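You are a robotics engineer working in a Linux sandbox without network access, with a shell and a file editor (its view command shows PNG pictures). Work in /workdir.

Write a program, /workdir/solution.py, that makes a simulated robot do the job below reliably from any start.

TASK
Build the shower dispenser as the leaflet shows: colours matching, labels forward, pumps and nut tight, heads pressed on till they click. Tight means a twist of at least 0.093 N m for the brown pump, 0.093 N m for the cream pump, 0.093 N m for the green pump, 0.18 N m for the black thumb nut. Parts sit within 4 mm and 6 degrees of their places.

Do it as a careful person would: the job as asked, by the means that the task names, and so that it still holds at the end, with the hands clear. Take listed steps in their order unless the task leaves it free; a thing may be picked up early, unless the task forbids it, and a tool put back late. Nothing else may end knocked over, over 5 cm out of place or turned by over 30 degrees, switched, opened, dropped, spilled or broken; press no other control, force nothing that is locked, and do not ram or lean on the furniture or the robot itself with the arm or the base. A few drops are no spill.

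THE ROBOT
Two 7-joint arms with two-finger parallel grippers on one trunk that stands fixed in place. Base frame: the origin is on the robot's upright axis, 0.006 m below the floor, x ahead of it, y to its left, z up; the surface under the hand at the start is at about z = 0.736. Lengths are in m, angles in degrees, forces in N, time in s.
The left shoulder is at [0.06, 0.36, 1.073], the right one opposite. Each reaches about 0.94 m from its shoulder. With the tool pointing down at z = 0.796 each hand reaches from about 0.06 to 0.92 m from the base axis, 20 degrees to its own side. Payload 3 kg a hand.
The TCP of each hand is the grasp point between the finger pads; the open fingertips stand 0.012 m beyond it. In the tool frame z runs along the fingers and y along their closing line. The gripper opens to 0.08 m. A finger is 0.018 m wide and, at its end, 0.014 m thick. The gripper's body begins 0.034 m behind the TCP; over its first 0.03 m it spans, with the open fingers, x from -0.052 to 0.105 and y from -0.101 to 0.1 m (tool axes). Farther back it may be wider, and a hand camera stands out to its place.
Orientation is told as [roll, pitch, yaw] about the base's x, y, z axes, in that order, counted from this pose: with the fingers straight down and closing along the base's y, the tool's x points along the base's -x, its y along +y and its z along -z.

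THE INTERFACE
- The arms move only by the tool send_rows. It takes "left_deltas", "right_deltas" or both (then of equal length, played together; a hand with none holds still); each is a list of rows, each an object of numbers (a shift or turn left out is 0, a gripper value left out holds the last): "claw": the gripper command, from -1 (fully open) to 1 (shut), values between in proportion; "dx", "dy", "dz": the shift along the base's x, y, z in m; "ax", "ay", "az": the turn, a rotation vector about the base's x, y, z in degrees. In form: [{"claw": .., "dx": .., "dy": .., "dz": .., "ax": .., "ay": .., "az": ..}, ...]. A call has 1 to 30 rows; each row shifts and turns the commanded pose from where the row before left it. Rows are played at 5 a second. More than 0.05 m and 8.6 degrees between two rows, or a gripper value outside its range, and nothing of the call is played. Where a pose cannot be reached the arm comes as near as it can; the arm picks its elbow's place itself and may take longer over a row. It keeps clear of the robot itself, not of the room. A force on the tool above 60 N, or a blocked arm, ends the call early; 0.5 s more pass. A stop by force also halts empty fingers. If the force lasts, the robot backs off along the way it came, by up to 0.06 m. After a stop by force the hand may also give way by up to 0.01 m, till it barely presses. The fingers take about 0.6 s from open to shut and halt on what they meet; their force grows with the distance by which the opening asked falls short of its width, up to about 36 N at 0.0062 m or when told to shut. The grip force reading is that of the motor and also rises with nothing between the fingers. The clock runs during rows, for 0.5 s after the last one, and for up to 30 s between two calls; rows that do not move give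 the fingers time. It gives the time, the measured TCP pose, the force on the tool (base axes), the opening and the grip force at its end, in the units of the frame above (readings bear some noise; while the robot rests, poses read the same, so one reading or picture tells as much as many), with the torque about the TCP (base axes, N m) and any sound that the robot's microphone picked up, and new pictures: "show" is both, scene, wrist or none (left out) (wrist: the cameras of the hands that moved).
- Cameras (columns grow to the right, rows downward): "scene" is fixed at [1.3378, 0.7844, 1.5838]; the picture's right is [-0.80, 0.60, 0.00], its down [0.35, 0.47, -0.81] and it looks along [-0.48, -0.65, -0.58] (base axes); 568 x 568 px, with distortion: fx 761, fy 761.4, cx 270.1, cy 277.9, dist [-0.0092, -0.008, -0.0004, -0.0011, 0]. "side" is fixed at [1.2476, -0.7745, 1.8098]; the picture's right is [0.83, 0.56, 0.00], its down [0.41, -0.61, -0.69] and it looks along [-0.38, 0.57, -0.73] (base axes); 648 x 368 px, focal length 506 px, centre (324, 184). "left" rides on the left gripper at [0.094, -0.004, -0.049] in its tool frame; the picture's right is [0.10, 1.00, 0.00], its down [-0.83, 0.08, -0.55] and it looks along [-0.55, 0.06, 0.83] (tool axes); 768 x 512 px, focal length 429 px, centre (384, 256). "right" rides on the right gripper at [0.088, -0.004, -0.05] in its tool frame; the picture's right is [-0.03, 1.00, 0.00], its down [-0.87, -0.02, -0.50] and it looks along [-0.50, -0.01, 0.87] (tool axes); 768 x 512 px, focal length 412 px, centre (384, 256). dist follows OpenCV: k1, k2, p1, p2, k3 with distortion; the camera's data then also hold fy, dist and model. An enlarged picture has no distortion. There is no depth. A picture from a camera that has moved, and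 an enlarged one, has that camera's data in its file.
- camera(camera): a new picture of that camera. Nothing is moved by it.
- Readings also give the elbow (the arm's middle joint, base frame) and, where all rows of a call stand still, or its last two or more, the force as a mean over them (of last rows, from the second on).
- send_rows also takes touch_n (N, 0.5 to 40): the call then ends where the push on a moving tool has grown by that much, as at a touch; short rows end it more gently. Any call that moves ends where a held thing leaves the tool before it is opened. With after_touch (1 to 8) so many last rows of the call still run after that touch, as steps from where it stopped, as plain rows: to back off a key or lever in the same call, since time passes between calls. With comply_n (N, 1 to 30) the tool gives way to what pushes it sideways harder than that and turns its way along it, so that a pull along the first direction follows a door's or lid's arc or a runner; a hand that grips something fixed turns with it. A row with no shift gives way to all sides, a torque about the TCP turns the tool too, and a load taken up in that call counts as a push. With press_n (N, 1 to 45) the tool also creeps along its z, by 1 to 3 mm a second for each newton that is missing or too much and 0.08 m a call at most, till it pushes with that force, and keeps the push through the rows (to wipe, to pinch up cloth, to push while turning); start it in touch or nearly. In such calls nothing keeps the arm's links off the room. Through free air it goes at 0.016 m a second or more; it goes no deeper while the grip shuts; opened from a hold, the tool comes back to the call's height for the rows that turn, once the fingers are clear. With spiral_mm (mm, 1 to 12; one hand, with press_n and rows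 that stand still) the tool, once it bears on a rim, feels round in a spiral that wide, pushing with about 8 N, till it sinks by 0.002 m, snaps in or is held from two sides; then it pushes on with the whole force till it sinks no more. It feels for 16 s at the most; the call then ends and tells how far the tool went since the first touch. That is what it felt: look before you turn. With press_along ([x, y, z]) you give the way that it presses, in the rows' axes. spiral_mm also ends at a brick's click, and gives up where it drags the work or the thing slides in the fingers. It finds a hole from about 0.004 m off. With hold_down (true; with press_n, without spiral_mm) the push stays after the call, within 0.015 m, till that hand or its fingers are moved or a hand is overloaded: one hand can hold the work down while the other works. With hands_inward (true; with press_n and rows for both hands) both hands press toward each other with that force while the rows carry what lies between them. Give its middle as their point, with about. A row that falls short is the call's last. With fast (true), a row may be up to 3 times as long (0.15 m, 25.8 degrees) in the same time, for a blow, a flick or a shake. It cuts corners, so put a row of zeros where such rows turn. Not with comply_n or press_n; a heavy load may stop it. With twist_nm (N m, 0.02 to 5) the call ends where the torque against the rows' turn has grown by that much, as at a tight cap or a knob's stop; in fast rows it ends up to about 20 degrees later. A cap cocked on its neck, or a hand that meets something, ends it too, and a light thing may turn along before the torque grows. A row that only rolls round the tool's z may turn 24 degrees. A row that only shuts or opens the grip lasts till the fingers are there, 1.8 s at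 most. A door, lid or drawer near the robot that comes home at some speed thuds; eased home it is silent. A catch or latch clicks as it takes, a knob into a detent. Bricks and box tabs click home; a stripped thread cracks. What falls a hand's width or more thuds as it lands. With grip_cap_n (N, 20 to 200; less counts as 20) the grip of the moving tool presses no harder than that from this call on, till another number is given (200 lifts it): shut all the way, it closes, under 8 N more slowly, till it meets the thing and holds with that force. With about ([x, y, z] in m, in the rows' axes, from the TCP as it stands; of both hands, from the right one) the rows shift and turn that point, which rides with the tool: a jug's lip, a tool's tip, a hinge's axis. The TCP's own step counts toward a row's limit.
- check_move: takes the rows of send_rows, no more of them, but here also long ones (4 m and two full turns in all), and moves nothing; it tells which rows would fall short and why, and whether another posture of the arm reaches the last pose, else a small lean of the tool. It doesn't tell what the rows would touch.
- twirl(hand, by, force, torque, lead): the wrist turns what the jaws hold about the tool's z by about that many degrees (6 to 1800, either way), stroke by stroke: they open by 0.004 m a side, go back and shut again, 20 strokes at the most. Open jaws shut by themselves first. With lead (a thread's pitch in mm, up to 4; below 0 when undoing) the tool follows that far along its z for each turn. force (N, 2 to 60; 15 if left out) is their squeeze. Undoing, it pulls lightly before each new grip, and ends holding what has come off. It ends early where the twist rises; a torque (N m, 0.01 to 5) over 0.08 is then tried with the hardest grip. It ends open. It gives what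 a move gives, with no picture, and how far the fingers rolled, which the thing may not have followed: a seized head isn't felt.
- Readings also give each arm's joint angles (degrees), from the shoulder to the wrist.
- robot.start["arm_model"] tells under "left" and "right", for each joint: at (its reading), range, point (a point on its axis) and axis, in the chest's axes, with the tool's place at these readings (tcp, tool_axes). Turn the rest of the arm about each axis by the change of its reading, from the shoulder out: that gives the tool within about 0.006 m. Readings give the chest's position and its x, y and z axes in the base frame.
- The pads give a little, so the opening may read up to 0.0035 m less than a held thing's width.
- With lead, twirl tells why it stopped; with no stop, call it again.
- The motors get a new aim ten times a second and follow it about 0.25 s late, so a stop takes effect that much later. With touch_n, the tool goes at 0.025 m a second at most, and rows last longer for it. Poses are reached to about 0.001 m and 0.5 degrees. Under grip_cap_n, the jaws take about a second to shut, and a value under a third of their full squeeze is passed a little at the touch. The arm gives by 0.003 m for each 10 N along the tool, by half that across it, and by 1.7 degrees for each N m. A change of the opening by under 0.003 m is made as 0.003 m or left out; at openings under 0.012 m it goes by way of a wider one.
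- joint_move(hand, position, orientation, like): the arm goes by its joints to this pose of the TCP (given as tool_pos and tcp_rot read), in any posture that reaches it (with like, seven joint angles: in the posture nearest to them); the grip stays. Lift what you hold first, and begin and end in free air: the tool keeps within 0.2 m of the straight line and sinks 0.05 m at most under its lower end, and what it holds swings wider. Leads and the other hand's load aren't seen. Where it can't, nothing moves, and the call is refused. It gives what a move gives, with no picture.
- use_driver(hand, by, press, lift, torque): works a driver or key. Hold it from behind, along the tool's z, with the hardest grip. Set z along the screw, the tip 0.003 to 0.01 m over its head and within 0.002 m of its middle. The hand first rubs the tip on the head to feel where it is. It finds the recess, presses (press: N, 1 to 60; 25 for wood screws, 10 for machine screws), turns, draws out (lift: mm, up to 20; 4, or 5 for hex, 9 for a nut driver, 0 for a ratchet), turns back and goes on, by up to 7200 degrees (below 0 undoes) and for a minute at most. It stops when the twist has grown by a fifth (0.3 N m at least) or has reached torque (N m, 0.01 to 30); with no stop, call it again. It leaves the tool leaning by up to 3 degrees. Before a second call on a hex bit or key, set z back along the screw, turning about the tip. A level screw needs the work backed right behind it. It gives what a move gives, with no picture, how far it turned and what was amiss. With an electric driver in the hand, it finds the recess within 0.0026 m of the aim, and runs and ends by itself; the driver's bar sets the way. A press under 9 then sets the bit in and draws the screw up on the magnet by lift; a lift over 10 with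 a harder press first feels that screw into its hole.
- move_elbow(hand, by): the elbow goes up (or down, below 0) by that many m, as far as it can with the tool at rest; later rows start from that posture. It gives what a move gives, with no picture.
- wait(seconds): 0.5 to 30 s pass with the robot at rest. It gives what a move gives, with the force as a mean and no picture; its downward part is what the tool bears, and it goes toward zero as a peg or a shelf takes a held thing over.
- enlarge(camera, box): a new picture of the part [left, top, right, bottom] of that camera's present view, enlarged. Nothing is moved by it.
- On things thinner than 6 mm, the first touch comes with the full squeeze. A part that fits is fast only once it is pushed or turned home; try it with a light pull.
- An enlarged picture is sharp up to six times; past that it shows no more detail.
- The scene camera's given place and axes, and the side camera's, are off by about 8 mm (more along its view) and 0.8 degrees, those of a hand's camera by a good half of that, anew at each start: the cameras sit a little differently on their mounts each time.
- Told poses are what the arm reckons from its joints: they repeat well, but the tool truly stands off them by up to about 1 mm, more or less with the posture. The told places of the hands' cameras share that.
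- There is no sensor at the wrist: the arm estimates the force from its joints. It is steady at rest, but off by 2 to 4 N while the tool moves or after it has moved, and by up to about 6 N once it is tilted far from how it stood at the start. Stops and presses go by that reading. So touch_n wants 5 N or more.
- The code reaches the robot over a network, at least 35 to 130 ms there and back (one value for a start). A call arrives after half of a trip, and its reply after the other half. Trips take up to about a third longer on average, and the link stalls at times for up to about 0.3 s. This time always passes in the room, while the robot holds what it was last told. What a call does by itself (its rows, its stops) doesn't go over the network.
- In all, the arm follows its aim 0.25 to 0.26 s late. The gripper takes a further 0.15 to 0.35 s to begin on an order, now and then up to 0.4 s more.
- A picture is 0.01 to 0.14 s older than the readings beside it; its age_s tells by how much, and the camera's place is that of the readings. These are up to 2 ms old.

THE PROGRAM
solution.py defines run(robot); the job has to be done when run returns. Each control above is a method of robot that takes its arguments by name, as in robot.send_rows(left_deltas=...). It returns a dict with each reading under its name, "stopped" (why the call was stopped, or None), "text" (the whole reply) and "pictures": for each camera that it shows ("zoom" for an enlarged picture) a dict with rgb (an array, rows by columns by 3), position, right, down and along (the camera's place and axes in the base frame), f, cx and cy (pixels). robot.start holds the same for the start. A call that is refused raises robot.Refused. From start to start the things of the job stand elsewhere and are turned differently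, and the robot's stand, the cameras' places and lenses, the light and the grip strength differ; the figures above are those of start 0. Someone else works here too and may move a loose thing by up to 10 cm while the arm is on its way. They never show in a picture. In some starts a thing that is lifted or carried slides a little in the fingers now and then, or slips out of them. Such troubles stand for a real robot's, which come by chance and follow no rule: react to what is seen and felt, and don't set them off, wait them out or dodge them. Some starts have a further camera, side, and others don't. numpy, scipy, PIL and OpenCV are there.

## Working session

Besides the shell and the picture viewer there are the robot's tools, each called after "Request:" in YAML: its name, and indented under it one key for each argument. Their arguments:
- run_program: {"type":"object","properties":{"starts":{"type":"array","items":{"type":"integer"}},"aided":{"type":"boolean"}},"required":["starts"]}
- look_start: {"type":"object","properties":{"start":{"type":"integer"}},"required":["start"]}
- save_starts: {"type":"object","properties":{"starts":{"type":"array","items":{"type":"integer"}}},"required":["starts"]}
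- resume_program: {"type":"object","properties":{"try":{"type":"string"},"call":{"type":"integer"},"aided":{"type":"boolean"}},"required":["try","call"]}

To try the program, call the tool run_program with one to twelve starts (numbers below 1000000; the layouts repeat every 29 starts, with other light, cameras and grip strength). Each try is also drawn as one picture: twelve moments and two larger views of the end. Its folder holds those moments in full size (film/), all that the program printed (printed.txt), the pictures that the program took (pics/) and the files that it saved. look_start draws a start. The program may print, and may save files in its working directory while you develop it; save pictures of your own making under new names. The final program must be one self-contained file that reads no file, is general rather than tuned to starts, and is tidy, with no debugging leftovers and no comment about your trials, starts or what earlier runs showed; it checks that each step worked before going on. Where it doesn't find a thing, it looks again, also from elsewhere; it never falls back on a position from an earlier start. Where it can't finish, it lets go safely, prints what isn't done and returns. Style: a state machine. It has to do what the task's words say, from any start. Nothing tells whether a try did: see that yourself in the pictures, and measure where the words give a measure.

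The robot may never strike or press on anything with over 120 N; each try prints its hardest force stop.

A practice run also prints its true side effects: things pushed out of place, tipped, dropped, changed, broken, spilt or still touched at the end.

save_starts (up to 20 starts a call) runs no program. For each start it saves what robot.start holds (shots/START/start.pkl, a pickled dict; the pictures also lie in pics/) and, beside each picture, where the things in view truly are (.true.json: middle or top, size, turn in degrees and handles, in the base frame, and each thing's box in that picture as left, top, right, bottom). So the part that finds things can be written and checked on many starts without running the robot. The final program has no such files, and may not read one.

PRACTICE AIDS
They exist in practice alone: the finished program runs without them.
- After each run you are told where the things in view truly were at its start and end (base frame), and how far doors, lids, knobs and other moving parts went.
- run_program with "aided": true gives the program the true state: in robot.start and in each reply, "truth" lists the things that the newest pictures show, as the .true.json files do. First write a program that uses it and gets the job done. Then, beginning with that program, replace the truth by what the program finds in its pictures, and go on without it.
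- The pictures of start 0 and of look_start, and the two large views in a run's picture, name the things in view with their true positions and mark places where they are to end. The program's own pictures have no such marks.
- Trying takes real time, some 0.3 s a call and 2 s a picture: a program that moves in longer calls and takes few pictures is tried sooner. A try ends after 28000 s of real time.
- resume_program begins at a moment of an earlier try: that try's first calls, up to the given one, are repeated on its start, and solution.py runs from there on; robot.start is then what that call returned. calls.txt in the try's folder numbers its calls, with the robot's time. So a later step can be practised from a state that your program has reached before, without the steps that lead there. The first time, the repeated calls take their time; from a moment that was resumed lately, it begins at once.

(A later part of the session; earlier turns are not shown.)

```bash
cd /workdir && cat src/d_scene.py src/e_arm.py
```

```text
from c_vision import *
# ---------------------------------------------------------------- the scene

class Obstacles:
    """Points to keep clear of, above a ground whose height is given by a function."""

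    FAR = 0.025

    def __init__(self, points, ground):
        self.tree, self.ground = cKDTree(points, balanced_tree=False, compact_nodes=False), ground

    def gaps(self, centres, radii):
        """The least gap that each group of balls leaves."""
        distance = self.tree.query(centres, distance_upper_bound=np.max(radii) + self.FAR, eps=0.02)[0]
        return (np.minimum(distance, centres[..., 2] - self.ground(centres)) - radii).min(-1, initial=self.FAR)


class Part(Body):
    """A loose part of the kit. Its pose is None while it is not known where it is."""

    def __init__(self, kind, colour, shape):
        super().__init__(shape)
        self.kind, self.colour, self.name = kind, colour, f"{colour} {kind}"
        self.clarity = 0.45 if self.name == "green head" else 0.62
        self.core = (shape.solids[0].min(0) + shape.solids[0].max(0)) / 2

    @property
    def centre(self):
        return apply(self.pose, self.core)

    def lies(self):
        """The orientations in which the part can rest, as poses that put its core at the origin."""
        side = turn(X, 90)
        ways = {"bottle": [(np.eye(4), 90, 10), (side, 360, 10), (turn(X, 55), 360, 15)],
                "pump": [(side, 360, 6), (turn(X, 79), 360, 6), (np.eye(4), 1, 1)],
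                "plate": [(np.eye(4), 360, 4), (turn(X, 171), 360, 4)],
                "nut": [(np.eye(4), 1, 1), (side, 180, 20)],
                "head": [(way, 360, 15) for way in [*turn(X, [0, -25, 25, 180]), *side @ turn(Z, [-76, 76])]]}
        turns = [turn(Z, np.arange(0, span, step)) @ way for way, span, step in ways[self.kind]]
        return np.concatenate(turns) @ shift(-self.core)


class Scene:
    """What is known about the things on the table."""

    def __init__(self):
        self.fixture, self.furniture, self.parts, self.order = None, [], {}, COLOURS
        self.random = np.random.default_rng(0)

    def furnish(self, fixture, scale):
        self.fixture = Body(Shape(*bench_pieces(), scale, spacing=4, grain=3), fixture.pose)
        self.holder = Body(Shape(*holder_pieces(), scale, spacing=3, grain=3), fixture.pose)
        self.furniture, self.unit = [self.fixture, self.holder], scale * MM
        self.table = fixture.pose @ shift(-Z * BOARD_DEPTH * self.unit)
        for kind, make in PART_SHAPES.items():
            shape = make(scale)
            for colour in {"plate": ["steel"], "nut": ["black"]}.get(kind, COLOURS):
                self.parts[kind, colour] = Part(kind, colour, shape)

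    def at(self, millimetres):
        """Points of the fixture."""
        return apply(self.fixture.pose, np.asarray(millimetres) * self.unit)

    def seat(self, part):
        """The pose of a part in the finished dispenser."""
        if part.kind in ("plate", "nut"):
            point = {"plate": [0, POCKETS[1, 1], POST[2]], "nut": POST + Z * PLATE}[part.kind]
        else:
            point = POCKETS[self.order.index(part.colour)] + Z * SEAT_HEIGHTS[part.kind]
        return self.holder.pose @ shift(np.array(point) * self.unit)

    def bodies(self, without=()):
        return self.furniture + [part for part in self.parts.values() if part.pose is not None and part not in without]

    def ground(self, points):
        if self.fixture is None:
            return TABLE_HEIGHT + 0.29
        local = (points - self.fixture.pose[:3, 3]) @ self.fixture.pose[:3, :2] / self.unit
        inside = (np.abs(local[..., 0]) < BOARD_X[1]) & (local[..., 1] > BOARD_Y[0]) & (local[..., 1] < BOARD_Y[1])
        return np.where(inside, self.fixture.pose[2, 3], self.table[2, 3])

    def obstacles(self, without=()):
        skins = [apply(body.pose, body.shape.skin) for body in self.bodies(without)]
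        return Obstacles(np.vstack(skins + [np.zeros((1, 3))]), self.ground)

    def clearance(self, points, without=(), most=0.015):
        """The least gap from each group of points to the bodies; below zero where it sinks into one."""
        return np.min([body.clearances(points, most).min(-1) for body in self.bodies(without)], axis=0)

    def balance(self, view):
        if self.fixture is None:
            return view
        board = self.at(box(np.linspace(*BOARD_X, 90), np.linspace(*BOARD_Y, 36), [2]))
        wood = self.at(box(np.linspace(-400, 400, 60), (-260, -230, -200, -185, 125, 140, 155), [2 - BOARD_DEPTH]))
        view.balance(*(spots[view.sees(spots, self.bodies())] for spots in (board, wood)))
        return view

    # -- finding parts

    def tint(self, colour, points, views, others, doubt=0.1):
        """How surely each point shows this colour in all views that see it."""
        total = count = 0
        for view in views:
            seen = view.sees(points, others)
            total, count = total + seen * np.sqrt(view.shows(colour, points)), count + seen
        return (total / (count + doubt)) ** 2

    def seeds(self, part, views, near, radius):
        """Places where the part's colour stands out, the likeliest first."""
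        size, height = {"bottle": (0.02, 0.024), "plate": (0.04, 0.004)}.get(part.kind, (0.01, 0.012))
        step, others = size / 2.5, self.bodies([part])
        span = np.arange(-radius, radius, step)
        cells = box(span, span, [0]) + near
        cells[:, 2] = self.ground(cells) + height
        tint = np.zeros(len(cells))
        local = np.abs(apply(inverse(self.table), cells)[:, :2]) / [0.42, 0.26]
        remoteness = np.clip(local.max(1), 1, None)
        close = remoteness < 1.7
        tint[close] = self.tint(part.colour, cells[close], views, others, 1.0)
        tint = tint.reshape(len(span), -1)
        blob = ndimage.gaussian_filter(tint, 1.3) - 0.9 * ndimage.gaussian_filter(tint, 5)
        peaks = np.flatnonzero((blob == ndimage.maximum_filter(blob, 7)) & (blob > 0.025))
        seeds = list(cells[peaks[np.argsort(-blob.ravel()[peaks] / remoteness[peaks] ** 3)]])
        return seeds[:1] + list(self.at(RACK_HOLES + Z * COLLAR / 2)) * (part.kind == "pump") + seeds[1:24]

    def credit(self, part, views):
        """How well the views bear out the part's outline and colour at its pose."""
        others, solid = self.bodies([part]), part.shape.solids[0]
        inner = apply(part.pose, part.core + 0.6 * (solid - part.core)[::len(solid) // 40 + 1])
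        seen = sum(view.sees(inner, others) for view in views) > 0
        tint = self.tint(part.colour, inner[seen], views, others).mean() if seen.any() else 0
        corners = apply(part.pose, part.shape.corners)
        sunk = np.percentile(self.ground(corners) - corners[:, 2], 97)
        return agreement(part, views, others) * min(1, 0.4 + 1.5 * tint) * (sunk < 5 * MM)

    def settle(self, part, guess, views):
        """Fits the part from a rough guess, and gives its credit there."""
        others = self.bodies([part])
        for blur in (4 * MM, 3 * MM):
            spins = self.random.normal(size=(60, 3)) * 2.2 * blur / part.shape.radius * (np.arange(60) > 0)[:, None]
            poses = about(apply(guess, part.core), pose(Rotation.from_rotvec(spins).as_matrix())) @ guess
            moves = box(*[np.arange(-2, 3) * 0.7 * blur] * 3)
            scores = likeness(part.shape, poses, moves, views, others, blur) - norm(moves)
            which, move = np.unravel_index(scores.argmax(), scores.shape)
            guess = shift(moves[move]) @ poses[which]
        part.pose = guess
        fit(part, views, (4, 2.5, 1.5), others)
        if part.kind == "head" and self.bore_shows(part, views) == (tilt(part.pose) < 90) and abs(part.pose[2, 2]) > 0.7:
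            part.pose = part.pose @ about(part.core, turn(Y, 180))
            fit(part, views, (4, 2.5, 1.5), others)
        return self.credit(part, views)

    def bore_shows(self, head, views):
        """Whether the upper end of a head is dark in its middle, as its underside is."""
        end = (HEAD + 0.5 if tilt(head.pose) < 90 else -0.5)
        points = apply(head.pose, np.vstack([ring(1, end, sides=8), ring(7, end, sides=8)]) * self.unit)
        lights = [view.hues(points)[0] for view in views if view.sees(points, self.bodies(), 0).all()]
        return sum(np.median(light[8:]) - light[:8].mean() - 0.2 for light in lights) > 0

    def guesses(self, part, seed, views):
        """The three best poses for a part that rests near the seed, each with its score."""
        lies, found = part.lies(), []
        blur, count = {"bottle": (4.5 * MM, 7), "plate": (5 * MM, 14)}.get(part.kind, (3 * MM, 4))
        moves = box(*[np.arange(-count, count + 1) * blur] * 2, [0])
        rise = self.ground(seed) - apply(lies, part.shape.corners)[..., 2].min(1) - seed[2]
        poses = shift(seed + np.outer(rise, Z)) @ lies
        if seed[2] > self.ground(seed) + 0.04:
            poses = shift(seed - part.core)[None]
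        scores = likeness(part.shape, poses, moves, views, self.bodies([part]), blur)
        for _ in range(3):
            which, move = np.unravel_index(scores.argmax(), scores.shape)
            found.append((scores[which, move], shift(moves[move]) @ poses[which]))
            scores[norm(difference(poses, poses[which])[:, 3:]) < 0.7] = 0
        return found

    def find(self, part, views, near=None, radius=0.65):
        """Seeks a part that lies loose, and tells whether it was found."""
        seeds = self.seeds(part, views, self.fixture.middle if near is None else near, radius)
        best = (0.7 * part.clarity, None)
        for first in range(0, len(seeds), 4):
            guesses = [guess for seed in seeds[first:first + 4] for guess in self.guesses(part, seed, views)]
            guesses.sort(key=lambda guess: -guess[0])
            for score, guess in guesses[:4]:
                if score > max(0.8 * guesses[0][0], 0.2):
                    best = max(best, (self.settle(part, guess, views), part.pose), key=lambda item: item[0])
            if best[0] > part.clarity:
                break
        part.pose = best[1]
        return part.pose is not None
from d_scene import *
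# ---------------------------------------------------------------- the arms

TOOL_DOWN = np.diag([-1.0, 1.0, -1.0])
WIDEST = 0.08


class Trouble(Exception):
    """A step did not work out; the state machine decides how to go on."""


def balls(radius, xs, ys, zs):
    centres = box(xs, ys, zs)
    return np.c_[centres, np.full(len(centres), radius)] * MM


# Balls (x, y, z, radius) that fill one finger, counted from its pad, and the gripper's body, in tool axes.
FINGER = np.vstack([balls(3, (-6.3, 0, 6.3), (3, 7.3, 11.7), (9.3, 3, -3)), balls(7, (-4, 4), [17.3], [-28])]
                   + [balls(4.5, (-5.5, 0, 5.5), [y], [z]) for y, z in ((12, -9), (15.5, -15), (19, -21))])
PALM = np.vstack([balls(10, (-9, 9), np.linspace(-89, 89, 15), [-44]), balls(22, [0], np.linspace(-80, 80, 11), [-60]),
                  balls(28, [0], np.linspace(-76, 76, 7), (-84, -106)), balls(9, [-44], (-9, 9), (-56, -67, -78)),
                  balls(25, [100], [0], [-68])]
                 + [balls(11, [x], [0], [z]) for x, z in ((38, -92), (53, -86), (68, -80))])
WRIST = np.vstack([balls(47, [0], [0], (-145, -170, -195, -220)), balls(25, (-15, 15), (50, 78), [-137]),
                   balls(20, (-26, 26), (-15, 15), [-128]), balls(15, [0], (-58, -82), [-124])])


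def pads(width):
    return [(FINGER + [0, width / 2, 0, 0]) * [1, side, 1, 1] for side in (-1, 1)]


def tool_room(tools, widths, obstacles):
    """The gap between the gripper, at each of these poses, and the obstacles."""
    room = np.full(len(tools), Obstacles.FAR)
    groups = [(PALM, 0, 1.5 * MM), (FINGER, 1, 0), (FINGER * [1, -1, 1, 1], -1, 0), (WRIST, 0, 4 * MM)]
    for group, side, allowance in groups:
        hopeful = room > -2 * MM
        places = (tools @ shift(np.multiply.outer(widths, side * Y / 2)))[hopeful]
        room[hopeful] = np.minimum(room[hopeful], obstacles.gaps(apply(places, group[:, :3]), group[:, 3] + allowance))
    return room


def enlarged(robot, camera, place, points):
    """A picture from the camera at that place, enlarged to show these points."""
    first = robot.start["pictures"][camera]
    size = np.array(first["rgb"].shape[1::-1])
    local = apply(inverse(place), points)
    pixels = np.clip([first["cx"], first["cy"]] + first["f"] * local[:, :2] / np.maximum(local[:, 2:], 0.01), 0, size)
    half = size / 2 * np.clip(((np.ptp(pixels, axis=0) + 30) / size).max(), 0.2, 1)
    middle = np.clip((pixels.min(0) + pixels.max(0)) / 2, half, size - half)
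    return robot.enlarge(camera=camera, box=np.r_[middle - half, middle + half].round().tolist())["pictures"]["zoom"]


class Balls:
    """The robot's arms, for what they hide from the fixed cameras."""

    def __init__(self, hands):
        self.centres, self.radii = [], []
        for hand in hands:
            tool = np.vstack(pads(hand.width) + [PALM, WRIST])
            self.centres += [*hand.chain.limbs(hand.posture)[0], *apply(hand.pose, tool[:, :3])]
            self.radii += [*hand.chain.limb_radii, *tool[:, 3]]

    def hides(self, points, eye, swell):
        sight, centres = points - eye, self.centres - eye
        along = unit(sight) @ centres.T
        near = norm(centres) ** 2 - along ** 2 < (np.array(self.radii) + swell / 2) ** 2
        return (near & (along < norm(sight)[:, None])).any(1)


class Chain:
    """The kinematics of one arm, for many postures at once."""

    def __init__(self, model, chest):
        self.at = np.radians(model["at"])
        self.low, self.high = np.radians(model["range"]).T
        self.points, self.axes = apply(chest, model["point"]), unit(model["axis"]) @ chest[:3, :3].T
        self.tool = chest @ pose(Rotation.from_matrix(np.transpose(model["tool_axes"])).as_matrix(), model["tcp"])
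        self.twists = np.zeros((7, 4, 4))
        self.twists[:, :3, :3] = np.cross(np.eye(3), self.axes[:, None])
        self.twists[:, :3, 3] = np.cross(self.points, self.axes)
        self.squares = self.twists @ self.twists
        self.rest = np.radians([0, 20, 0, 95, 0, 70, -45])
        shoulder, upper, elbow, wrist = self.points[1:5]
        forearm = self.axes[4] * np.sign(self.axes[4] @ (wrist - elbow))
        limbs = [(1, shoulder + k * (upper - shoulder), 0.075) for k in (0, 0.25, 0.5, 0.75)]
        limbs += [(3, elbow + k * self.axes[3], 0.065) for k in (-0.05, 0.05)]
        limbs += [(3, wrist - k * forearm, 0.063) for k in (0.33, 0.28, 0.23)]
        limbs += [(4, wrist + k * self.axes[5], 0.056) for k in (-0.01, 0.035, 0.08)]
        limbs += [(4, wrist - back * forearm + k * self.axes[5], 0.045)
                  for back, k in ((0.18, 0.05), (0.13, 0.075), (0.07, 0.085))]
        self.limb_joints, self.limb_centres, self.limb_radii = (np.array(column) for column in zip(*limbs))

    def links(self, postures):
        change = (np.atleast_2d(postures) - self.at)[..., None, None]
        links = np.eye(4) + np.sin(change) * self.twists + (1 - np.cos(change)) * self.squares
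        for joint in range(1, 7):
            links[:, joint] = links[:, joint - 1] @ links[:, joint]
        return links

    def forward(self, postures):
        return self.links(postures)[:, -1] @ self.tool

    def limbs(self, postures):
        links = self.links(postures)[:, self.limb_joints]
        return (links[..., :3, :3] @ self.limb_centres[..., None])[..., 0] + links[..., :3, 3]

    def jacobian(self, postures):
        links = self.links(postures)
        tools = links[:, -1] @ self.tool
        axes = np.einsum("njab,jb->nja", links[..., :3, :3], self.axes)
        points = np.einsum("njab,jb->nja", links[..., :3, :3], self.points) + links[..., :3, 3]
        return tools, np.concatenate([np.cross(axes, tools[:, None, :3, 3] - points), axes], 2).transpose(0, 2, 1)

    def solve(self, goals, postures, rounds=12, liking=None):
        """Postures near the given ones (drawn towards liking) for these tool poses, and which are reached."""
        postures = np.array(np.broadcast_to(postures, (len(goals), 7)))
        for k in range(rounds):
            tools, jacobian = self.jacobian(postures)
            error = difference(tools, goals)[..., None]
            drift = np.zeros_like(postures)
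            if liking is not None and k < rounds - 6:
                drift = (liking - postures) * [0, 0.2, 0.4, 0.1, 0.25, 0.1, 0]
                drift += 0.8 * (np.clip(postures, self.low + 0.4, self.high - 0.4) - postures)
            elif np.abs(error).max(initial=0) < 1e-4:
                break
            back = jacobian.transpose(0, 2, 1)
            step = drift + (back @ np.linalg.solve(jacobian @ back + 4e-4 * np.eye(6),
                                                   error - jacobian @ drift[..., None]))[..., 0]
            step *= 0.5 / np.maximum(np.abs(step).max(1, keepdims=True), 0.5)
            postures = np.clip(postures + step, self.low + 0.06, self.high - 0.06)
        return postures, norm(error[..., 0]) < 1e-3

    def postures_for(self, goals, swivel=0.0):
        """A natural posture for each tool pose, with the elbow swung out by about swivel radians."""
        seeds = np.tile(self.rest, (len(goals), 1))
        wrists = goals[:, :3, 3] - 0.2 * goals[:, :3, 2] - self.points[0]
        seeds[:, 0] = np.radians(heading(wrists)) * self.axes[0, 2] - 0.8 * swivel
        seeds[:, 2] = swivel
        tools, jacobian = self.jacobian(seeds)
        local = np.swapaxes(tools[:, :3, :3], 1, 2) @ goals[:, :3, :3]
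        roll = np.arctan2(local[:, 1, 0] - local[:, 0, 1], local[:, 0, 0] + local[:, 1, 1])
        seeds[:, 6] += roll * (jacobian[:, 3:, 6] * tools[:, :3, 2]).sum(1)
        return self.solve(goals, seeds, 22, seeds)

    def strain(self, postures):
        """How awkward postures are: 0 for easy ones, above 1 near a joint's stop or a singularity."""
        postures = np.atleast_2d(postures)
        jacobian = self.jacobian(postures)[1] * np.array([1, 1, 1, 0.4, 0.4, 0.4])[:, None]
        agility = np.sqrt(np.abs(np.linalg.eigvalsh(jacobian @ jacobian.transpose(0, 2, 1))[:, 0]))
        spare = np.minimum(postures - self.low, self.high - postures).min(1)
        stretched = np.clip((0.75 - postures[:, 3]) / 0.17, 0, None)
        return (0.025 / (agility + 1e-6)) ** 2 + (0.1 / np.maximum(spare, 1e-3)) ** 2 + stretched ** 2


class Hand:
    """One arm with its gripper and camera."""

    def __init__(self, robot, name, scene):
        start = robot.start
        self.robot, self.name, self.scene, self.other = robot, name, scene, None
        self.chain = Chain(start["arm_model"][name], pose(np.transpose(start["chest axes"]), start["chest position"]))
        self.load, self.hold = None, None
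        self.note(start)
        self.lens = inverse(self.pose) @ View(start["pictures"][name]).told
        self.mount = Mount()
        self.berth = pose(TOOL_DOWN, self.chain.points[0] * [1, 1.65, 1] + [0.33, 0, 0.12])
        self.random = np.random.default_rng(0)

    # -- calls

    def note(self, reply):
        def read(key):
            return np.array(reply[f"{self.name}_{key}"], float)

        self.pose = pose(Rotation.from_euler("xyz", read("tcp_rot"), degrees=True).as_matrix() @ TOOL_DOWN,
                         read("tool_pos"))
        self.posture, self.force = np.radians(read("joint angles")), read("ft_force")
        self.width, self.torque = float(read("gripper_width")), read("ft_torque")
        self.stopped, self.text = reply["stopped"], reply["text"]
        if self.load:
            self.load.pose = self.pose @ self.hold

    def rows(self, steps, claw=None, **options):
        """Plays steps (a shift and a rotation vector each) in one call."""
        rows = [dict(zip(("dx", "dy", "dz", "ax", "ay", "az"), map(float, np.r_[s[:3], np.degrees(s[3:])])))
                for s in steps]
        if claw is not None:
            rows[0]["claw"] = float(np.clip(claw, -1, 1))
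        self.note(self.robot.send_rows(**{f"{self.name}_deltas": rows}, **options))

    def slide(self, goal, pace=0.02, **options):
        """Goes straight to a pose, pace metres a row. Tells whether it went all the way."""
        step = difference(self.pose, goal)
        count = len(line(self.pose, goal, pace, 7))
        for done in range(0, count, 30):
            self.rows([step / count] * min(30, count - done), **options)
            if self.stopped:
                return False
        return True

    def jaws(self, width, **options):
        self.rows(np.zeros((2, 6)), claw=1 - 2 * width / WIDEST, **options)

    def swing_to(self, posture, goal=None):
        goal = self.chain.forward(posture)[0] if goal is None else goal
        angles = Rotation.from_matrix(goal[:3, :3] @ TOOL_DOWN).as_euler("xyz", degrees=True)
        try:
            self.note(self.robot.joint_move(hand=self.name, position=goal[:3, 3].tolist(),
                                            orientation=angles.tolist(), like=np.degrees(posture).tolist()))
        except self.robot.Refused as refusal:
            raise Trouble(f"the {self.name} arm refused a move: {refusal}") from None
        if self.stopped:
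            raise Trouble(f"the {self.name} arm was stopped: {self.stopped}")

    def picture(self, points=None):
        """A view from the hand's camera, enlarged to show these points if any are given."""
        if points is None:
            picture = self.robot.camera(camera=self.name)["pictures"][self.name]
        else:
            picture = enlarged(self.robot, self.name, self.camera, points)
        return self.scene.balance(View(picture, self.mount, self.pose, self.width))

    # -- room

    @property
    def camera(self):
        return self.pose @ self.lens @ self.mount.pose

    def bulk(self, postures):
        """Balls that fill the whole arm at these postures: their centres and radii."""
        tool = np.vstack([WRIST[:4], balls(50, [0], (-65, 0, 65), [-80]), balls(35, [90], [0], [-72]),
                          balls(35, [0], (-35, 35), [-15])])
        centres = np.concatenate([self.chain.limbs(postures), apply(self.chain.forward(postures), tool[:, :3])], 1)
        return centres, np.r_[self.chain.limb_radii, tool[:, 3]]

    def limb_room(self, postures, obstacles):
        return obstacles.gaps(self.chain.limbs(postures)[:, 4:], self.chain.limb_radii[4:] + 8 * MM)

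    def room(self, postures, obstacles):
        """The gap that the arm and its load leave to the obstacles and to the other arm."""
        tools = self.chain.forward(postures)
        room = np.minimum(tool_room(tools, self.width, obstacles), self.limb_room(postures, obstacles))
        if self.load:
            skin = self.load.shape.skin
            room = np.minimum(room, obstacles.gaps(apply(tools @ self.hold, skin[::len(skin) // 150 + 1]), 0.0))
        (mine, radii), (theirs, others) = self.bulk(postures), self.other.bulk(self.other.posture)
        apart = norm(mine[:, :, None] - theirs[0]) - radii[:, None] - others
        return np.minimum(room, apart.min((1, 2)) - 0.03)

    def near(self, tools):
        return norm(tools[:, :3, 3] - 0.207 * tools[:, :3, 2] - self.chain.points[0]) < 0.81

    def reach(self, tools, obstacles):
        """For each tool pose, a posture whose limbs are clear, and its cost: infinite where there is none."""
        postures, costs = np.tile(self.chain.rest, (len(tools), 1)), np.full(len(tools), np.inf)
        for swivel in (0.0, -0.9, 0.9):
            todo = np.flatnonzero(self.near(tools) & (costs > 0.7))
            if len(todo):
                found, reached = self.chain.postures_for(tools[todo], swivel)
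                strain, room = self.chain.strain(found), self.limb_room(found, obstacles)
                cost = strain + 0.1 * abs(swivel) + 0.05 * found[:, 4] ** 2 + 0.5 * (1 - room / Obstacles.FAR)
                better = reached & (strain < 1) & (room > 3 * MM) & (cost < costs[todo])
                postures[todo[better]], costs[todo[better]] = found[better], cost[better]
        return postures, costs

    # -- travel

    def route(self, target, obstacles):
        """Postures to swing through, in turn, to reach the target posture with nothing in the way."""
        ends = np.array([self.posture, target])
        end_room, tools = self.room(ends, obstacles), self.chain.forward(ends)

        def clear(a, b):
            way = np.linspace(a, b, int(np.abs(b - a) @ [0.8, 0.8, 0.7, 0.6, 0.3, 0.3, 0.15] / 0.025) + 2)
            from_ends = np.abs(way[:, None] - ends).max(2)
            needed = np.minimum((end_room - 2 * MM + 0.05 * from_ends).min(1), 0.9 * Obstacles.FAR)
            return all((self.room(way[k::4], obstacles) >= needed[k::4]).all() for k in (2, 0, 1, 3) if k < len(way))

        if clear(*ends):
            return [target]
        for height in tools[:, 2, 3].max() + np.array([0.0, 0.05, 0.12, 0.2, 0.3]):
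            raised = tools.copy()
            raised[:, 2, 3] = height
            first, second = self.chain.solve(raised, ends)[0]
            for stops in ([first], [second], [first, second]):
                if all(clear(a, b) for a, b in zip([ends[0]] + stops, stops + [target])):
                    return stops + [target]
        trees = [[(ends[0], [])], [(ends[1], [])]]
        for attempt in range(240):
            grown, waiting = trees[attempt % 2], trees[1 - attempt % 2]
            stop = ends[0] + self.random.random(7) * (ends[1] - ends[0]) + self.random.normal(size=7) * 0.3
            stop[1] -= 0.4 * self.random.random()
            stop = np.clip(stop, self.chain.low + 0.2, self.chain.high - 0.2)
            parent, trail = min(grown, key=lambda node: norm(node[0] - stop))
            if stop[3] > 0.6 and clear(parent, stop):
                grown.append((stop, trail + [stop]))
                partner, rest = min(waiting, key=lambda node: norm(node[0] - stop))
                if clear(stop, partner):
                    stops = trail + [stop] + rest[::-1]
                    return (stops[::-1] if attempt % 2 else stops) + [target]
        raise Trouble(f"the {self.name} arm finds no clear way")

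    def travel(self, target, goal=None):
        """Takes the arm through free air to a posture, whose tool pose is goal."""
        if goal is not self.berth and not self.other.load:
            self.other.park()
        legs, last = [], self.posture
        for stop in self.route(target, self.scene.obstacles(without=[self.load])):
            count = int((np.abs(stop - last) / [0.8, 0.8, 0.8, 0.8, 1.0, 1.0, 2.5]).max()) + 1
            legs += list(np.linspace(last, stop, count + 1)[1:])
            last = stop
        for leg in legs[:-1]:
            self.swing_to(leg)
        self.swing_to(target, goal)

    def choose(self, tools, costs, margin=0.015):
        """The best of these tool poses to go to: its whole cost, its posture and the pose; or None."""
        obstacles = self.scene.obstacles(without=[self.load])
        keep = np.flatnonzero(np.isfinite(costs) & self.near(tools))
        keep = keep[np.argsort(costs[keep])[:400]]
        keep = keep[tool_room(tools[keep], self.width, obstacles) > margin]
        postures, strain = self.reach(tools[keep], obstacles)
        total = costs[keep] + strain + 0.12 * np.abs(postures - self.posture).max(1, initial=0)
        if not np.isfinite(total).any():
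            return None
        return total.min(), postures[total.argmin()], tools[keep[total.argmin()]]

    def aims(self, eyes, target):
        """Tool poses that point the camera from each eye at the target, rolled in twelve ways, and their costs."""
        cameras = frame(target - np.atleast_2d(eyes), [0.6, 0.79, 0.1], eyes)[:, None] @ turn(Z, np.arange(0, 360, 30))
        tools = cameras @ inverse(self.lens @ self.mount.pose)
        lean = angle(tools[..., :3, 2], -Z)
        return tools, np.where(lean < 75, (lean / 70) ** 2, np.inf)

    @property
    def parked(self):
        return norm(self.pose[:3, 3] - self.berth[:3, 3]) < 0.02

    def park(self):
        """Takes the arm up and to its own side, out of the other's way."""
        if not self.parked:
            self.travel(self.chain.postures_for(self.berth[None])[0][0], self.berth)
```

```bash
cd /workdir && cat src/f_plan.py src/g_job.py
```

```text
from e_arm import *
# ---------------------------------------------------------------- planning

ALL_ROUND, SQUARE = np.arange(0, 360, 10), (0, 90, 180, 270)
ANY_LEAN = np.arange(-170, 181, 10)

# Where the parts may be taken (mm, degrees): point, width, cost, directions of closing round the part's axis,
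# leans of the tool away from that axis, and how far the middle of the pads may stay short of the point.
HOLDS = {
    "bottle": [((0, 0, MOUTH), 21.6, 0, ALL_ROUND, (0, -10, 10, -20, 20), (1, 2, 4))]
    + [((0, 0, z), 45, cost, SQUARE, np.arange(-130, 131, 10), (4, 14)) for z, cost in ((30, 1), (45, 0.6), (60, 0.6))],
    "pump": [((0, 0, 8.5), 29.7, 0, ALL_ROUND, ANY_LEAN, (2, 5))]
    + [((0, 0, z), width, cost, ALL_ROUND, ANY_LEAN, [3]) for z, width, cost in
       ((29, 13.1, 1.2), (37, 6.3, 1), (41, 6.3, 1.3), (-12, 11.3, 0.8), (-16, 11.3, 1.2), (-38, 3.8, 2), (-58, 3.8, 2.5))],
    "plate": [((x, LIP_Y, LIP), 2, (x / 60) ** 2, (0, 180), np.arange(-40, 41, 5), (-0.5, 0, 1, 2, 3))
              for x in (0, -31, 31, -55, 55, -78, 78)],
    "nut": [((0, 0, NUT / 2), 23.6, 0, ALL_ROUND, ANY_LEAN, (6, 8))],
    "head": [((0, 0, z), 24.1, cost, ALL_ROUND, ANY_LEAN, (2, 5, 7)) for z, cost in ((9.3, 0), (3, 0.6))]
    + [((0, -27, 14), 6.3, 1.5, (90, 270), ANY_LEAN, (2, 5))],
}
RISE = {"bottle": 0.055, "pump": 0.085, "plate": 0.045, "nut": 0.03, "head": 0.03}
LEAST_GAP = 0.6 * MM


@dataclass
class Grips:
    """Poses of the tool in a part's own frame, each with its width, cost and lean."""
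    poses: np.ndarray
    widths: np.ndarray
    costs: np.ndarray
    leans: np.ndarray

    def __getitem__(self, index):
        return Grips(self.poses[index], self.widths[index], self.costs[index], self.leans[index])


@dataclass
class Move:
    """One way to take a part and set it down. The ways are offsets of the tool from where it grips or lets go."""
    hand: Hand
    grip: Grips
    cost: float
    opening: float
    way_in: np.ndarray
    pick_posture: np.ndarray
    way_out: np.ndarray = None
    goal: np.ndarray = None
    way_down: np.ndarray = None
    way_back: np.ndarray = None
    place_posture: np.ndarray = None
    purpose: str = None


def grips_of(part, scale):
    found = []
    for point, width, cost, closings, leans, backs in HOLDS[part.kind]:
        closing, lean, back = box(closings, leans, backs).T
        poses = (shift(np.array(point) * scale) @ turn(Z, closing) @ turn(Y, lean) @ pose(TOOL_DOWN)
                 @ shift(np.outer(-back * MM, Z)))
        found.append((poses, np.full(len(back), width * scale), cost + 0.03 * (back - min(backs)), lean))
    grips = Grips(*map(np.concatenate, zip(*found)))
    itself = Obstacles(part.shape.skin, lambda points: -1)
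    return grips[tool_room(grips.poses, grips.widths + 2 * MM, itself) > LEAST_GAP]


def along(ways, step=0.012):
    """Offsets along ways that lead from zero through their corners."""
    corners = np.concatenate([np.zeros_like(ways[..., :1, :]), ways], -2)
    legs = [np.linspace(a, b, int(norm(b - a).max(initial=0) / step) + 2)[1:]
            for a, b in itertools.pairwise(np.moveaxis(corners, -2, 0))]
    return np.concatenate([corners[None, ..., 0, :]] + legs)


def way_room(tools, widths, ways, obstacles):
    """The least gap that the gripper leaves on a way from each pose."""
    room, widths = np.full(len(tools), Obstacles.FAR), np.broadcast_to(widths, len(tools))
    for offset in along(ways):
        hopeful = room > LEAST_GAP
        moved = (shift(offset) @ tools)[hopeful]
        room[hopeful] = np.minimum(room[hopeful], tool_room(moved, widths[hopeful], obstacles))
    return room


def ways_back(tools, widths, obstacles):
    """For each pose, a clear way between it and free air for the open gripper, and the gap on that way."""
    back = -tools[:, :3, 2]
    ways, room = np.zeros((len(tools), 1, 3)), np.zeros(len(tools))
    for direction in (back, back * 0 + Z, unit(back * [1, 1, 0.15])):
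        todo = room <= LEAST_GAP
        ways[todo, 0] = 0.05 * direction[todo]
        room[todo] = way_room(tools[todo], np.broadcast_to(widths, len(tools))[todo], ways[todo], obstacles)
    return ways, room


def follow(hand, tools, postures, ways, obstacles):
    """The postures at the ends of ways from these poses, and which ways the arm can go."""
    able = np.ones(len(tools), bool)
    for offset in along(ways, 0.04)[1:]:
        postures, reached = hand.chain.solve(shift(offset) @ tools, postures)
        able &= reached & (hand.chain.strain(postures) < 1.2) & (hand.limb_room(postures, obstacles) > 3 * MM)
    return postures, able


def tightness(room):
    return np.where(room > LEAST_GAP, 1.5 * np.exp(-room / (2.5 * MM)), np.inf)


class Planner:
    """Finds a hand, a grip and clear ways to take one part from where it lies to one of several goals."""

    def __init__(self, scene, hands, part, grips):
        self.scene, self.part, self.others = scene, part, scene.obstacles(without=[part])
        self.shoulders = np.array([hand.chain.points[0] for hand in hands])
        self.exits = self._exits()
        self.picks = self._picks(hands, grips)

    def _exits(self):
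        """Ways on which the part itself comes free."""
        ways = [np.array([0.01 * Z, 0.06 * Z])]
        ways += [np.array([0.01 * (Z + side), 0.05 * (Z + side)]) for side in 0.6 * compass(ALL_ROUND[::3])]
        ways += [np.array([0.004 * Z + 0.002 * side, 0.02 * Z + length * side])
                 for length in (0.06, 0.12) for side in compass(ALL_ROUND[::2])]
        part, exits = self.part, []
        if part.kind == "pump" and tilt(part.pose) < 25:
            return [np.outer([0.01, RISE["pump"]], part.pose[:3, 2])]
        skin = apply(part.pose, thinned(part.shape.skin, 0.004))
        for way in ways:
            gaps = self.scene.clearance(skin + along(np.vstack([way, way[-1] + 0.06 * Z]), 0.006)[:, None], [part])
            if gaps.min() > min(gaps[0], 0) - 0.5 * MM and gaps[-3:].min() > 5 * MM and gaps[5:].min() > MM:
                exits.append((norm(way[-1, :2]) - 8 * gaps.mean(), way))
        return [way for _, way in sorted(exits, key=lambda item: item[0])[:10]]

    def _picks(self, hands, grips):
        everything = self.scene.obstacles()
        grips = grips[angle((self.part.pose @ grips.poses)[:, :3, 2], -Z) < 72]
        grips = grips[tool_room(self.part.pose @ grips.poses, grips.widths + 5 * MM, self.others) > LEAST_GAP]
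        tools, count = self.part.pose @ grips.poses, len(grips.costs)
        costs, openings, ways_in = np.full(count, np.inf), np.zeros(count), np.zeros((count, 1, 3))
        for spare, extra in ((0.012, 0), (0.005, 0.6)):
            todo = np.isinf(costs)
            openings[todo] = grips.widths[todo] + spare
            ways_in[todo], room = ways_back(tools[todo], openings[todo], everything)
            costs[todo] = tightness(room) + extra
        ways_out, stuck = np.zeros((count, 2, 3)), np.isfinite(costs)
        for way in self.exits:
            ways_out[stuck] = way
            stuck[stuck] = way_room(tools[stuck], grips.widths[stuck], way, self.others) <= LEAST_GAP
        costs += grips.costs + (angle(tools[:, :3, 2], -Z) / 70) ** 2 + np.where(stuck, np.inf, 0)
        keep, picks = np.flatnonzero(np.isfinite(costs)), []
        for hand in hands:
            postures, strain = hand.reach(tools[keep], self.others)
            index, postures, strain = (values[np.isfinite(strain)] for values in (keep, postures, strain))
            if len(index):
                above, able = follow(hand, tools[index], postures, ways_in[index], self.others)
                able &= follow(hand, tools[index], postures, ways_out[index], self.others)[1]
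                picks += [Move(hand, grips[k], costs[k] + extra, openings[k], ways_in[k], posture, ways_out[k])
                          for k, extra, posture in zip(index[able], strain[able], above[able])]
        return picks

    def plan(self, goals, goal_costs, rise, dislike):
        """The cheapest move to any of the goals, or None. dislike(grip) adds to a grip's cost."""
        ranked = sorted(((pick.cost + dislike(pick.grip), pick) for pick in self.picks), key=lambda item: item[0])
        best, tried, way_down = None, set(), np.array([rise * Z])
        for cost, pick in ranked:
            if cost + (0.3 + 0.03 * len(tried)) >= (best.cost if best else np.inf) or len(tried) > 150:
                break
            hand, grip = pick.hand, pick.grip
            likeness_key = grip.poses[2] if self.part.kind in ("pump", "nut") else grip.poses[:3, :3]
            key = (hand.name, *likeness_key.round(3).ravel())
            if key in tried:
                continue
            tried.add(key)
            tools = goals @ grip.poses
            lean = angle(tools[:, :3, 2], -Z)
            keep = np.flatnonzero((lean < 92) & hand.near(tools))
            ways, room = ways_back(tools[keep], grip.widths + 8 * MM, self.others)
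            keep, ways, room = (values[room > LEAST_GAP] for values in (keep, ways, room))
            room = np.minimum(room, way_room(tools[keep], grip.widths, way_down, self.others))
            total = cost + goal_costs[keep] + tightness(room) + (lean[keep] / 90) ** 2
            order = np.argsort(total)[:min(60, np.isfinite(total).sum())]
            if len(order):
                keep, ways = keep[order], ways[order]
                postures, strain = hand.reach(tools[keep], self.others)
                above, able = follow(hand, tools[keep], postures, way_down, self.others)
                able &= follow(hand, tools[keep], postures, ways, self.others)[1]
                total = np.where(able, total[order] + strain, np.inf)
                total += 0.08 * np.abs(above - pick.pick_posture).max(1)
                k = total.argmin()
                if total[k] < (best.cost if best else np.inf):
                    best = replace(pick, cost=total[k], goal=goals[keep[k]], way_down=way_down, way_back=ways[k],
                                   place_posture=above[k])
        return best

    def spots(self, radius):
        """Free places on the board, roomy and near the holder, with their costs."""
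        scene, inset = self.scene, radius / MM + 12
        cells = scene.at(box(np.arange(BOARD_X[0] + inset, BOARD_X[1] - inset, 10),
                             np.arange(BOARD_Y[0] + inset, BOARD_Y[1] - inset, 10), [0]))
        standing = self.others.tree.data[self.others.tree.data[:, 2] > cells[0, 2] + MM]
        room = cKDTree(standing[:, :2]).query(cells[:, :2])[0] - radius
        stretch = [norm((cells - shoulder)[:, :2]) for shoulder in self.shoulders]
        seat_side = np.argmin(norm(self.shoulders - scene.fixture.pose[:3, 3]))
        costs = 2 * np.exp(-room / 0.025) + 25 * np.clip(stretch[seat_side] - 0.72, 0, None)
        costs += 3 * np.clip(stretch[1 - seat_side] - 0.75, 0, None) + 0.2 * scene.random.random(len(cells))
        costs[room < 0.008], found = np.inf, []
        while len(found) < 6 and np.isfinite(costs.min()):
            found.append((cells[costs.argmin()], costs.min()))
            costs[norm(cells - found[-1][0]) < 0.07] = np.inf
        return found

    def to_rest(self, lies, dislike, drops=(0,)):
        """A move that lays the part on a free spot, in one of these orientations."""
        part, goals, costs = self.part, [], []
        for lie in lies:
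            turned = turn(Z, ALL_ROUND[::3]) @ pose(lie[:3, :3]) @ shift(-part.shape.middle)
            corners = apply(turned[0], part.shape.corners)
            for (spot, cost), drop in itertools.product(self.spots(min(norm(corners[:, :2]).max(), 0.042)), drops):
                places = shift(spot + Z * (drop - corners[:, 2].min())) @ turned
                skins = apply(places, thinned(part.shape.skin, 0.006))
                free = (self.others.gaps(skins + 0.012 * Z, 0.0) > 0.0105) & (self.others.gaps(skins + 0.04 * Z, 0.0) > 0.01)
                goals += list(places[free])
                costs += [cost + 100 * drop] * free.sum()
        return self.plan(np.array(goals), np.array(costs), 0.04, dislike) if goals else None

    def to_seat(self, seat):
        kind = self.part.kind
        goals = seat @ turn(Z, np.arange(0, 360, 15) if kind in ("pump", "nut") else [0])
        if kind == "nut" and tilt(self.part.pose) > 90:
            goals = goals @ about(self.part.core, turn(X, 180))

        def dislike(grip):
            lean = min(abs(grip.leans), 180 - abs(grip.leans)) if kind == "nut" else abs(grip.leans)
            most = {"bottle": 20, "pump": 60, "plate": 10, "nut": 0, "head": 30}[kind]
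            weak = grip.costs > (0.5 if kind != "bottle" else 1) or (kind == "pump" and grip.leans < 0)
            return np.inf if lean > most or weak else lean / 60

        return self.plan(goals, np.zeros(len(goals)), RISE[kind], dislike)

    def to_rack(self):
        holes = self.scene.at(RACK_HOLES)
        pumps = [body for body in self.scene.bodies([self.part]) if isinstance(body, Part)]
        others = cKDTree(np.vstack([apply(body.pose, body.shape.skin) for body in pumps])[:, :2])
        holes = holes[others.query(holes[:, :2])[0] > 6 * MM]
        drop, spin, hole = box((1, 8, 24), np.arange(0, 360, 20), range(len(holes))).reshape(-1, 3).T
        goals = shift(holes[hole.astype(int)] + np.outer(drop * MM, Z)) @ turn(Z, spin)
        return self.plan(goals, drop / 20, RISE["pump"] - 0.01, lambda grip: 1.0 * (grip.leans < 0))

    def options(self, seat):
        """Moves that bring the part nearer to its seat, the most direct first, with what they are for."""
        part, slope = self.part, tilt(self.part.pose)
        yield "seat", self.to_seat(seat)
        if part.kind == "pump":
            yield "rack", self.to_rack()
        else:
            upright = turn(X, 180 * (part.kind == "nut" and slope > 90))
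            yield "rest", self.to_rest([upright], lambda grip: 0, (0, 0.005, 0.011))
        if part.kind == "head" and slope > 120:
            yield "rest", self.to_rest(turn(X, -90) @ turn(Z, [-30, 30]), lambda grip: 0, (0, 0.005, 0.011))
        yield "rest", self.aside()

    def aside(self):
        """A move that lays the part on a free spot much as it lies now."""
        lies = self.part.lies()[:, None] @ turn(Z, {"bottle": SQUARE, "plate": [0], "head": [0]}.get(self.part.kind, ALL_ROUND))
        lies = lies.reshape(-1, 4, 4)
        lies = lies[np.abs(wrap(tilt(lies), 90)) < 10]
        return self.to_rest([lies[angle(lies[:, 2, :3], self.part.pose[2, :3]).argmin()]], lambda grip: 0, (0, 0.004))
from f_plan import *
# ---------------------------------------------------------------- the job

STEPS = ("bottle", "pump", "plate", "nut", "head")


class Eyes:
    """Takes the cameras to where they see what is wanted."""

    def __init__(self, robot, scene, hands):
        self.robot, self.scene, self.hands = robot, scene, hands
        self.fixed = {}

    def survey(self, board):
        """Views of the board from above, by both hands."""
        views = []
        board = board if board[1, 0] > 0 else board @ turn(Z, 180)
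        for hand, side in zip(self.hands, (1, -1)):
            for x, y in ((0.36, 0.17), (0.12, 0.17), (0.12, -0.15), (0.36, -0.15)):
                offsets = box((0, 0.07 * side, 0.14 * side), (0, 0.06, 0.12), [0])
                tools, costs = hand.aims(apply(board, offsets + [x * side, y, 0.42]), apply(board, 0.9 * x * side * X))
                costs = costs + 8 * norm(offsets)[:, None] + 0.5 * np.abs(tools[..., :3, 0] @ board[:3, 0])
                choice = hand.choose(tools.reshape(-1, 4, 4), costs.ravel())
                if choice:
                    hand.travel(*choice[1:])
                    views.append(hand.picture())
            hand.park()
        return views

    def calibrate_fixed(self):
        for name in ("scene", "side"):
            if name in self.robot.start["pictures"]:
                first = self.robot.start["pictures"][name]
                height, width = first["rgb"].shape[:2]
                view = View(self.robot.enlarge(camera=name, box=[0, 0, width, height])["pictures"]["zoom"])
                view.blinds = [Balls(self.hands)]
                calibrate(self.scene.fixture, [view], [], (35, 25, 18, 12, 8, 5, 4))
                if agreement(self.scene.fixture, [view], reach=4 * MM) > 0.55:
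                    self.fixed[name] = self.scene.balance(view)
        return list(self.fixed.values())

    def from_afar(self, points):
        """Enlarged views of these points from the fixed cameras that can see them."""
        views, blinds = [], [Balls(self.hands)]
        for name, whole in self.fixed.items():
            whole.blinds = blinds
            if whole.sees(points, self.scene.furniture).mean() > 0.15:
                views.append(View(enlarged(self.robot, name, whole.pose, points), whole.mount))
                views[-1].blinds = blinds
        return [self.scene.balance(view) for view in views]

    def go_to_see(self, target, directions, costs, distances=(0.22, 0.3, 0.4), subject=None, hands=None):
        """Points a hand's camera at the target from one of these directions. Gives that hand, or None."""
        others = self.scene.bodies([subject])
        eyes = (target + np.multiply.outer(distances, directions)).reshape(-1, 3)
        costs = np.add.outer(3 * np.array(distances), costs).ravel()
        clear = np.array([not any(body.hides(target[None], eye, 3 * MM)[0] for body in others) for eye in eyes])
        choices = []
        for hand in (hands or self.hands) if clear.any() else ():
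            tools, leans = hand.aims(eyes[clear], target)
            choice = hand.choose(tools.reshape(-1, 4, 4), (0.5 * leans + costs[clear, None]).ravel())
            if choice:
                choices.append((choice[0] + 0.3 * hand.parked, hand, choice[1:]))
        if not choices:
            return None
        _, hand, goal = min(choices, key=lambda choice: choice[0])
        hand.travel(*goal)
        return hand


def bearings(headings, slants):
    """Directions with these headings, so many degrees off the vertical; and both angles for each."""
    heading_, slant, _ = box(headings, slants, [0]).T
    return compass(heading_) * np.sin(np.radians(slant))[:, None] + np.outer(np.cos(np.radians(slant)), Z), heading_, slant


class Job:
    """The state machine. Each state is a method that does one thing, checks it and returns the next state."""

    def __init__(self, robot):
        self.robot, self.scene = robot, Scene()
        self.hands = [Hand(robot, name, self.scene) for name in HANDS]
        self.hands[0].other, self.hands[1].other = self.hands[::-1]
        self.eyes = Eyes(robot, self.scene, self.hands)
        self.done, self.part, self.move = set(), None, None

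    def survey(self):
        scene = self.scene
        board = find_board([View(picture) for picture in self.robot.start["pictures"].values()])
        for hand in self.hands:
            hand.slide(shift(Z * (1.15 - hand.pose[2, 3])) @ hand.pose, 0.04, claw=-0.25)
        for hand in self.hands:
            hand.park()
        views = self.eyes.survey(board)
        scene.furnish(*find_fixture(board, views))
        views = [scene.balance(view) for view in views]
        afar = self.eyes.calibrate_fixed()
        scene.furniture += filter(None, [find_leaflet(scene.table, views + afar), find_basket(scene.table, views + afar)])
        for part in scene.parts.values():
            scene.find(part, views)
        self.grips = {part.kind: grips_of(part, scene.unit) for part in scene.parts.values() if part.colour not in COLOURS[1:]}
```

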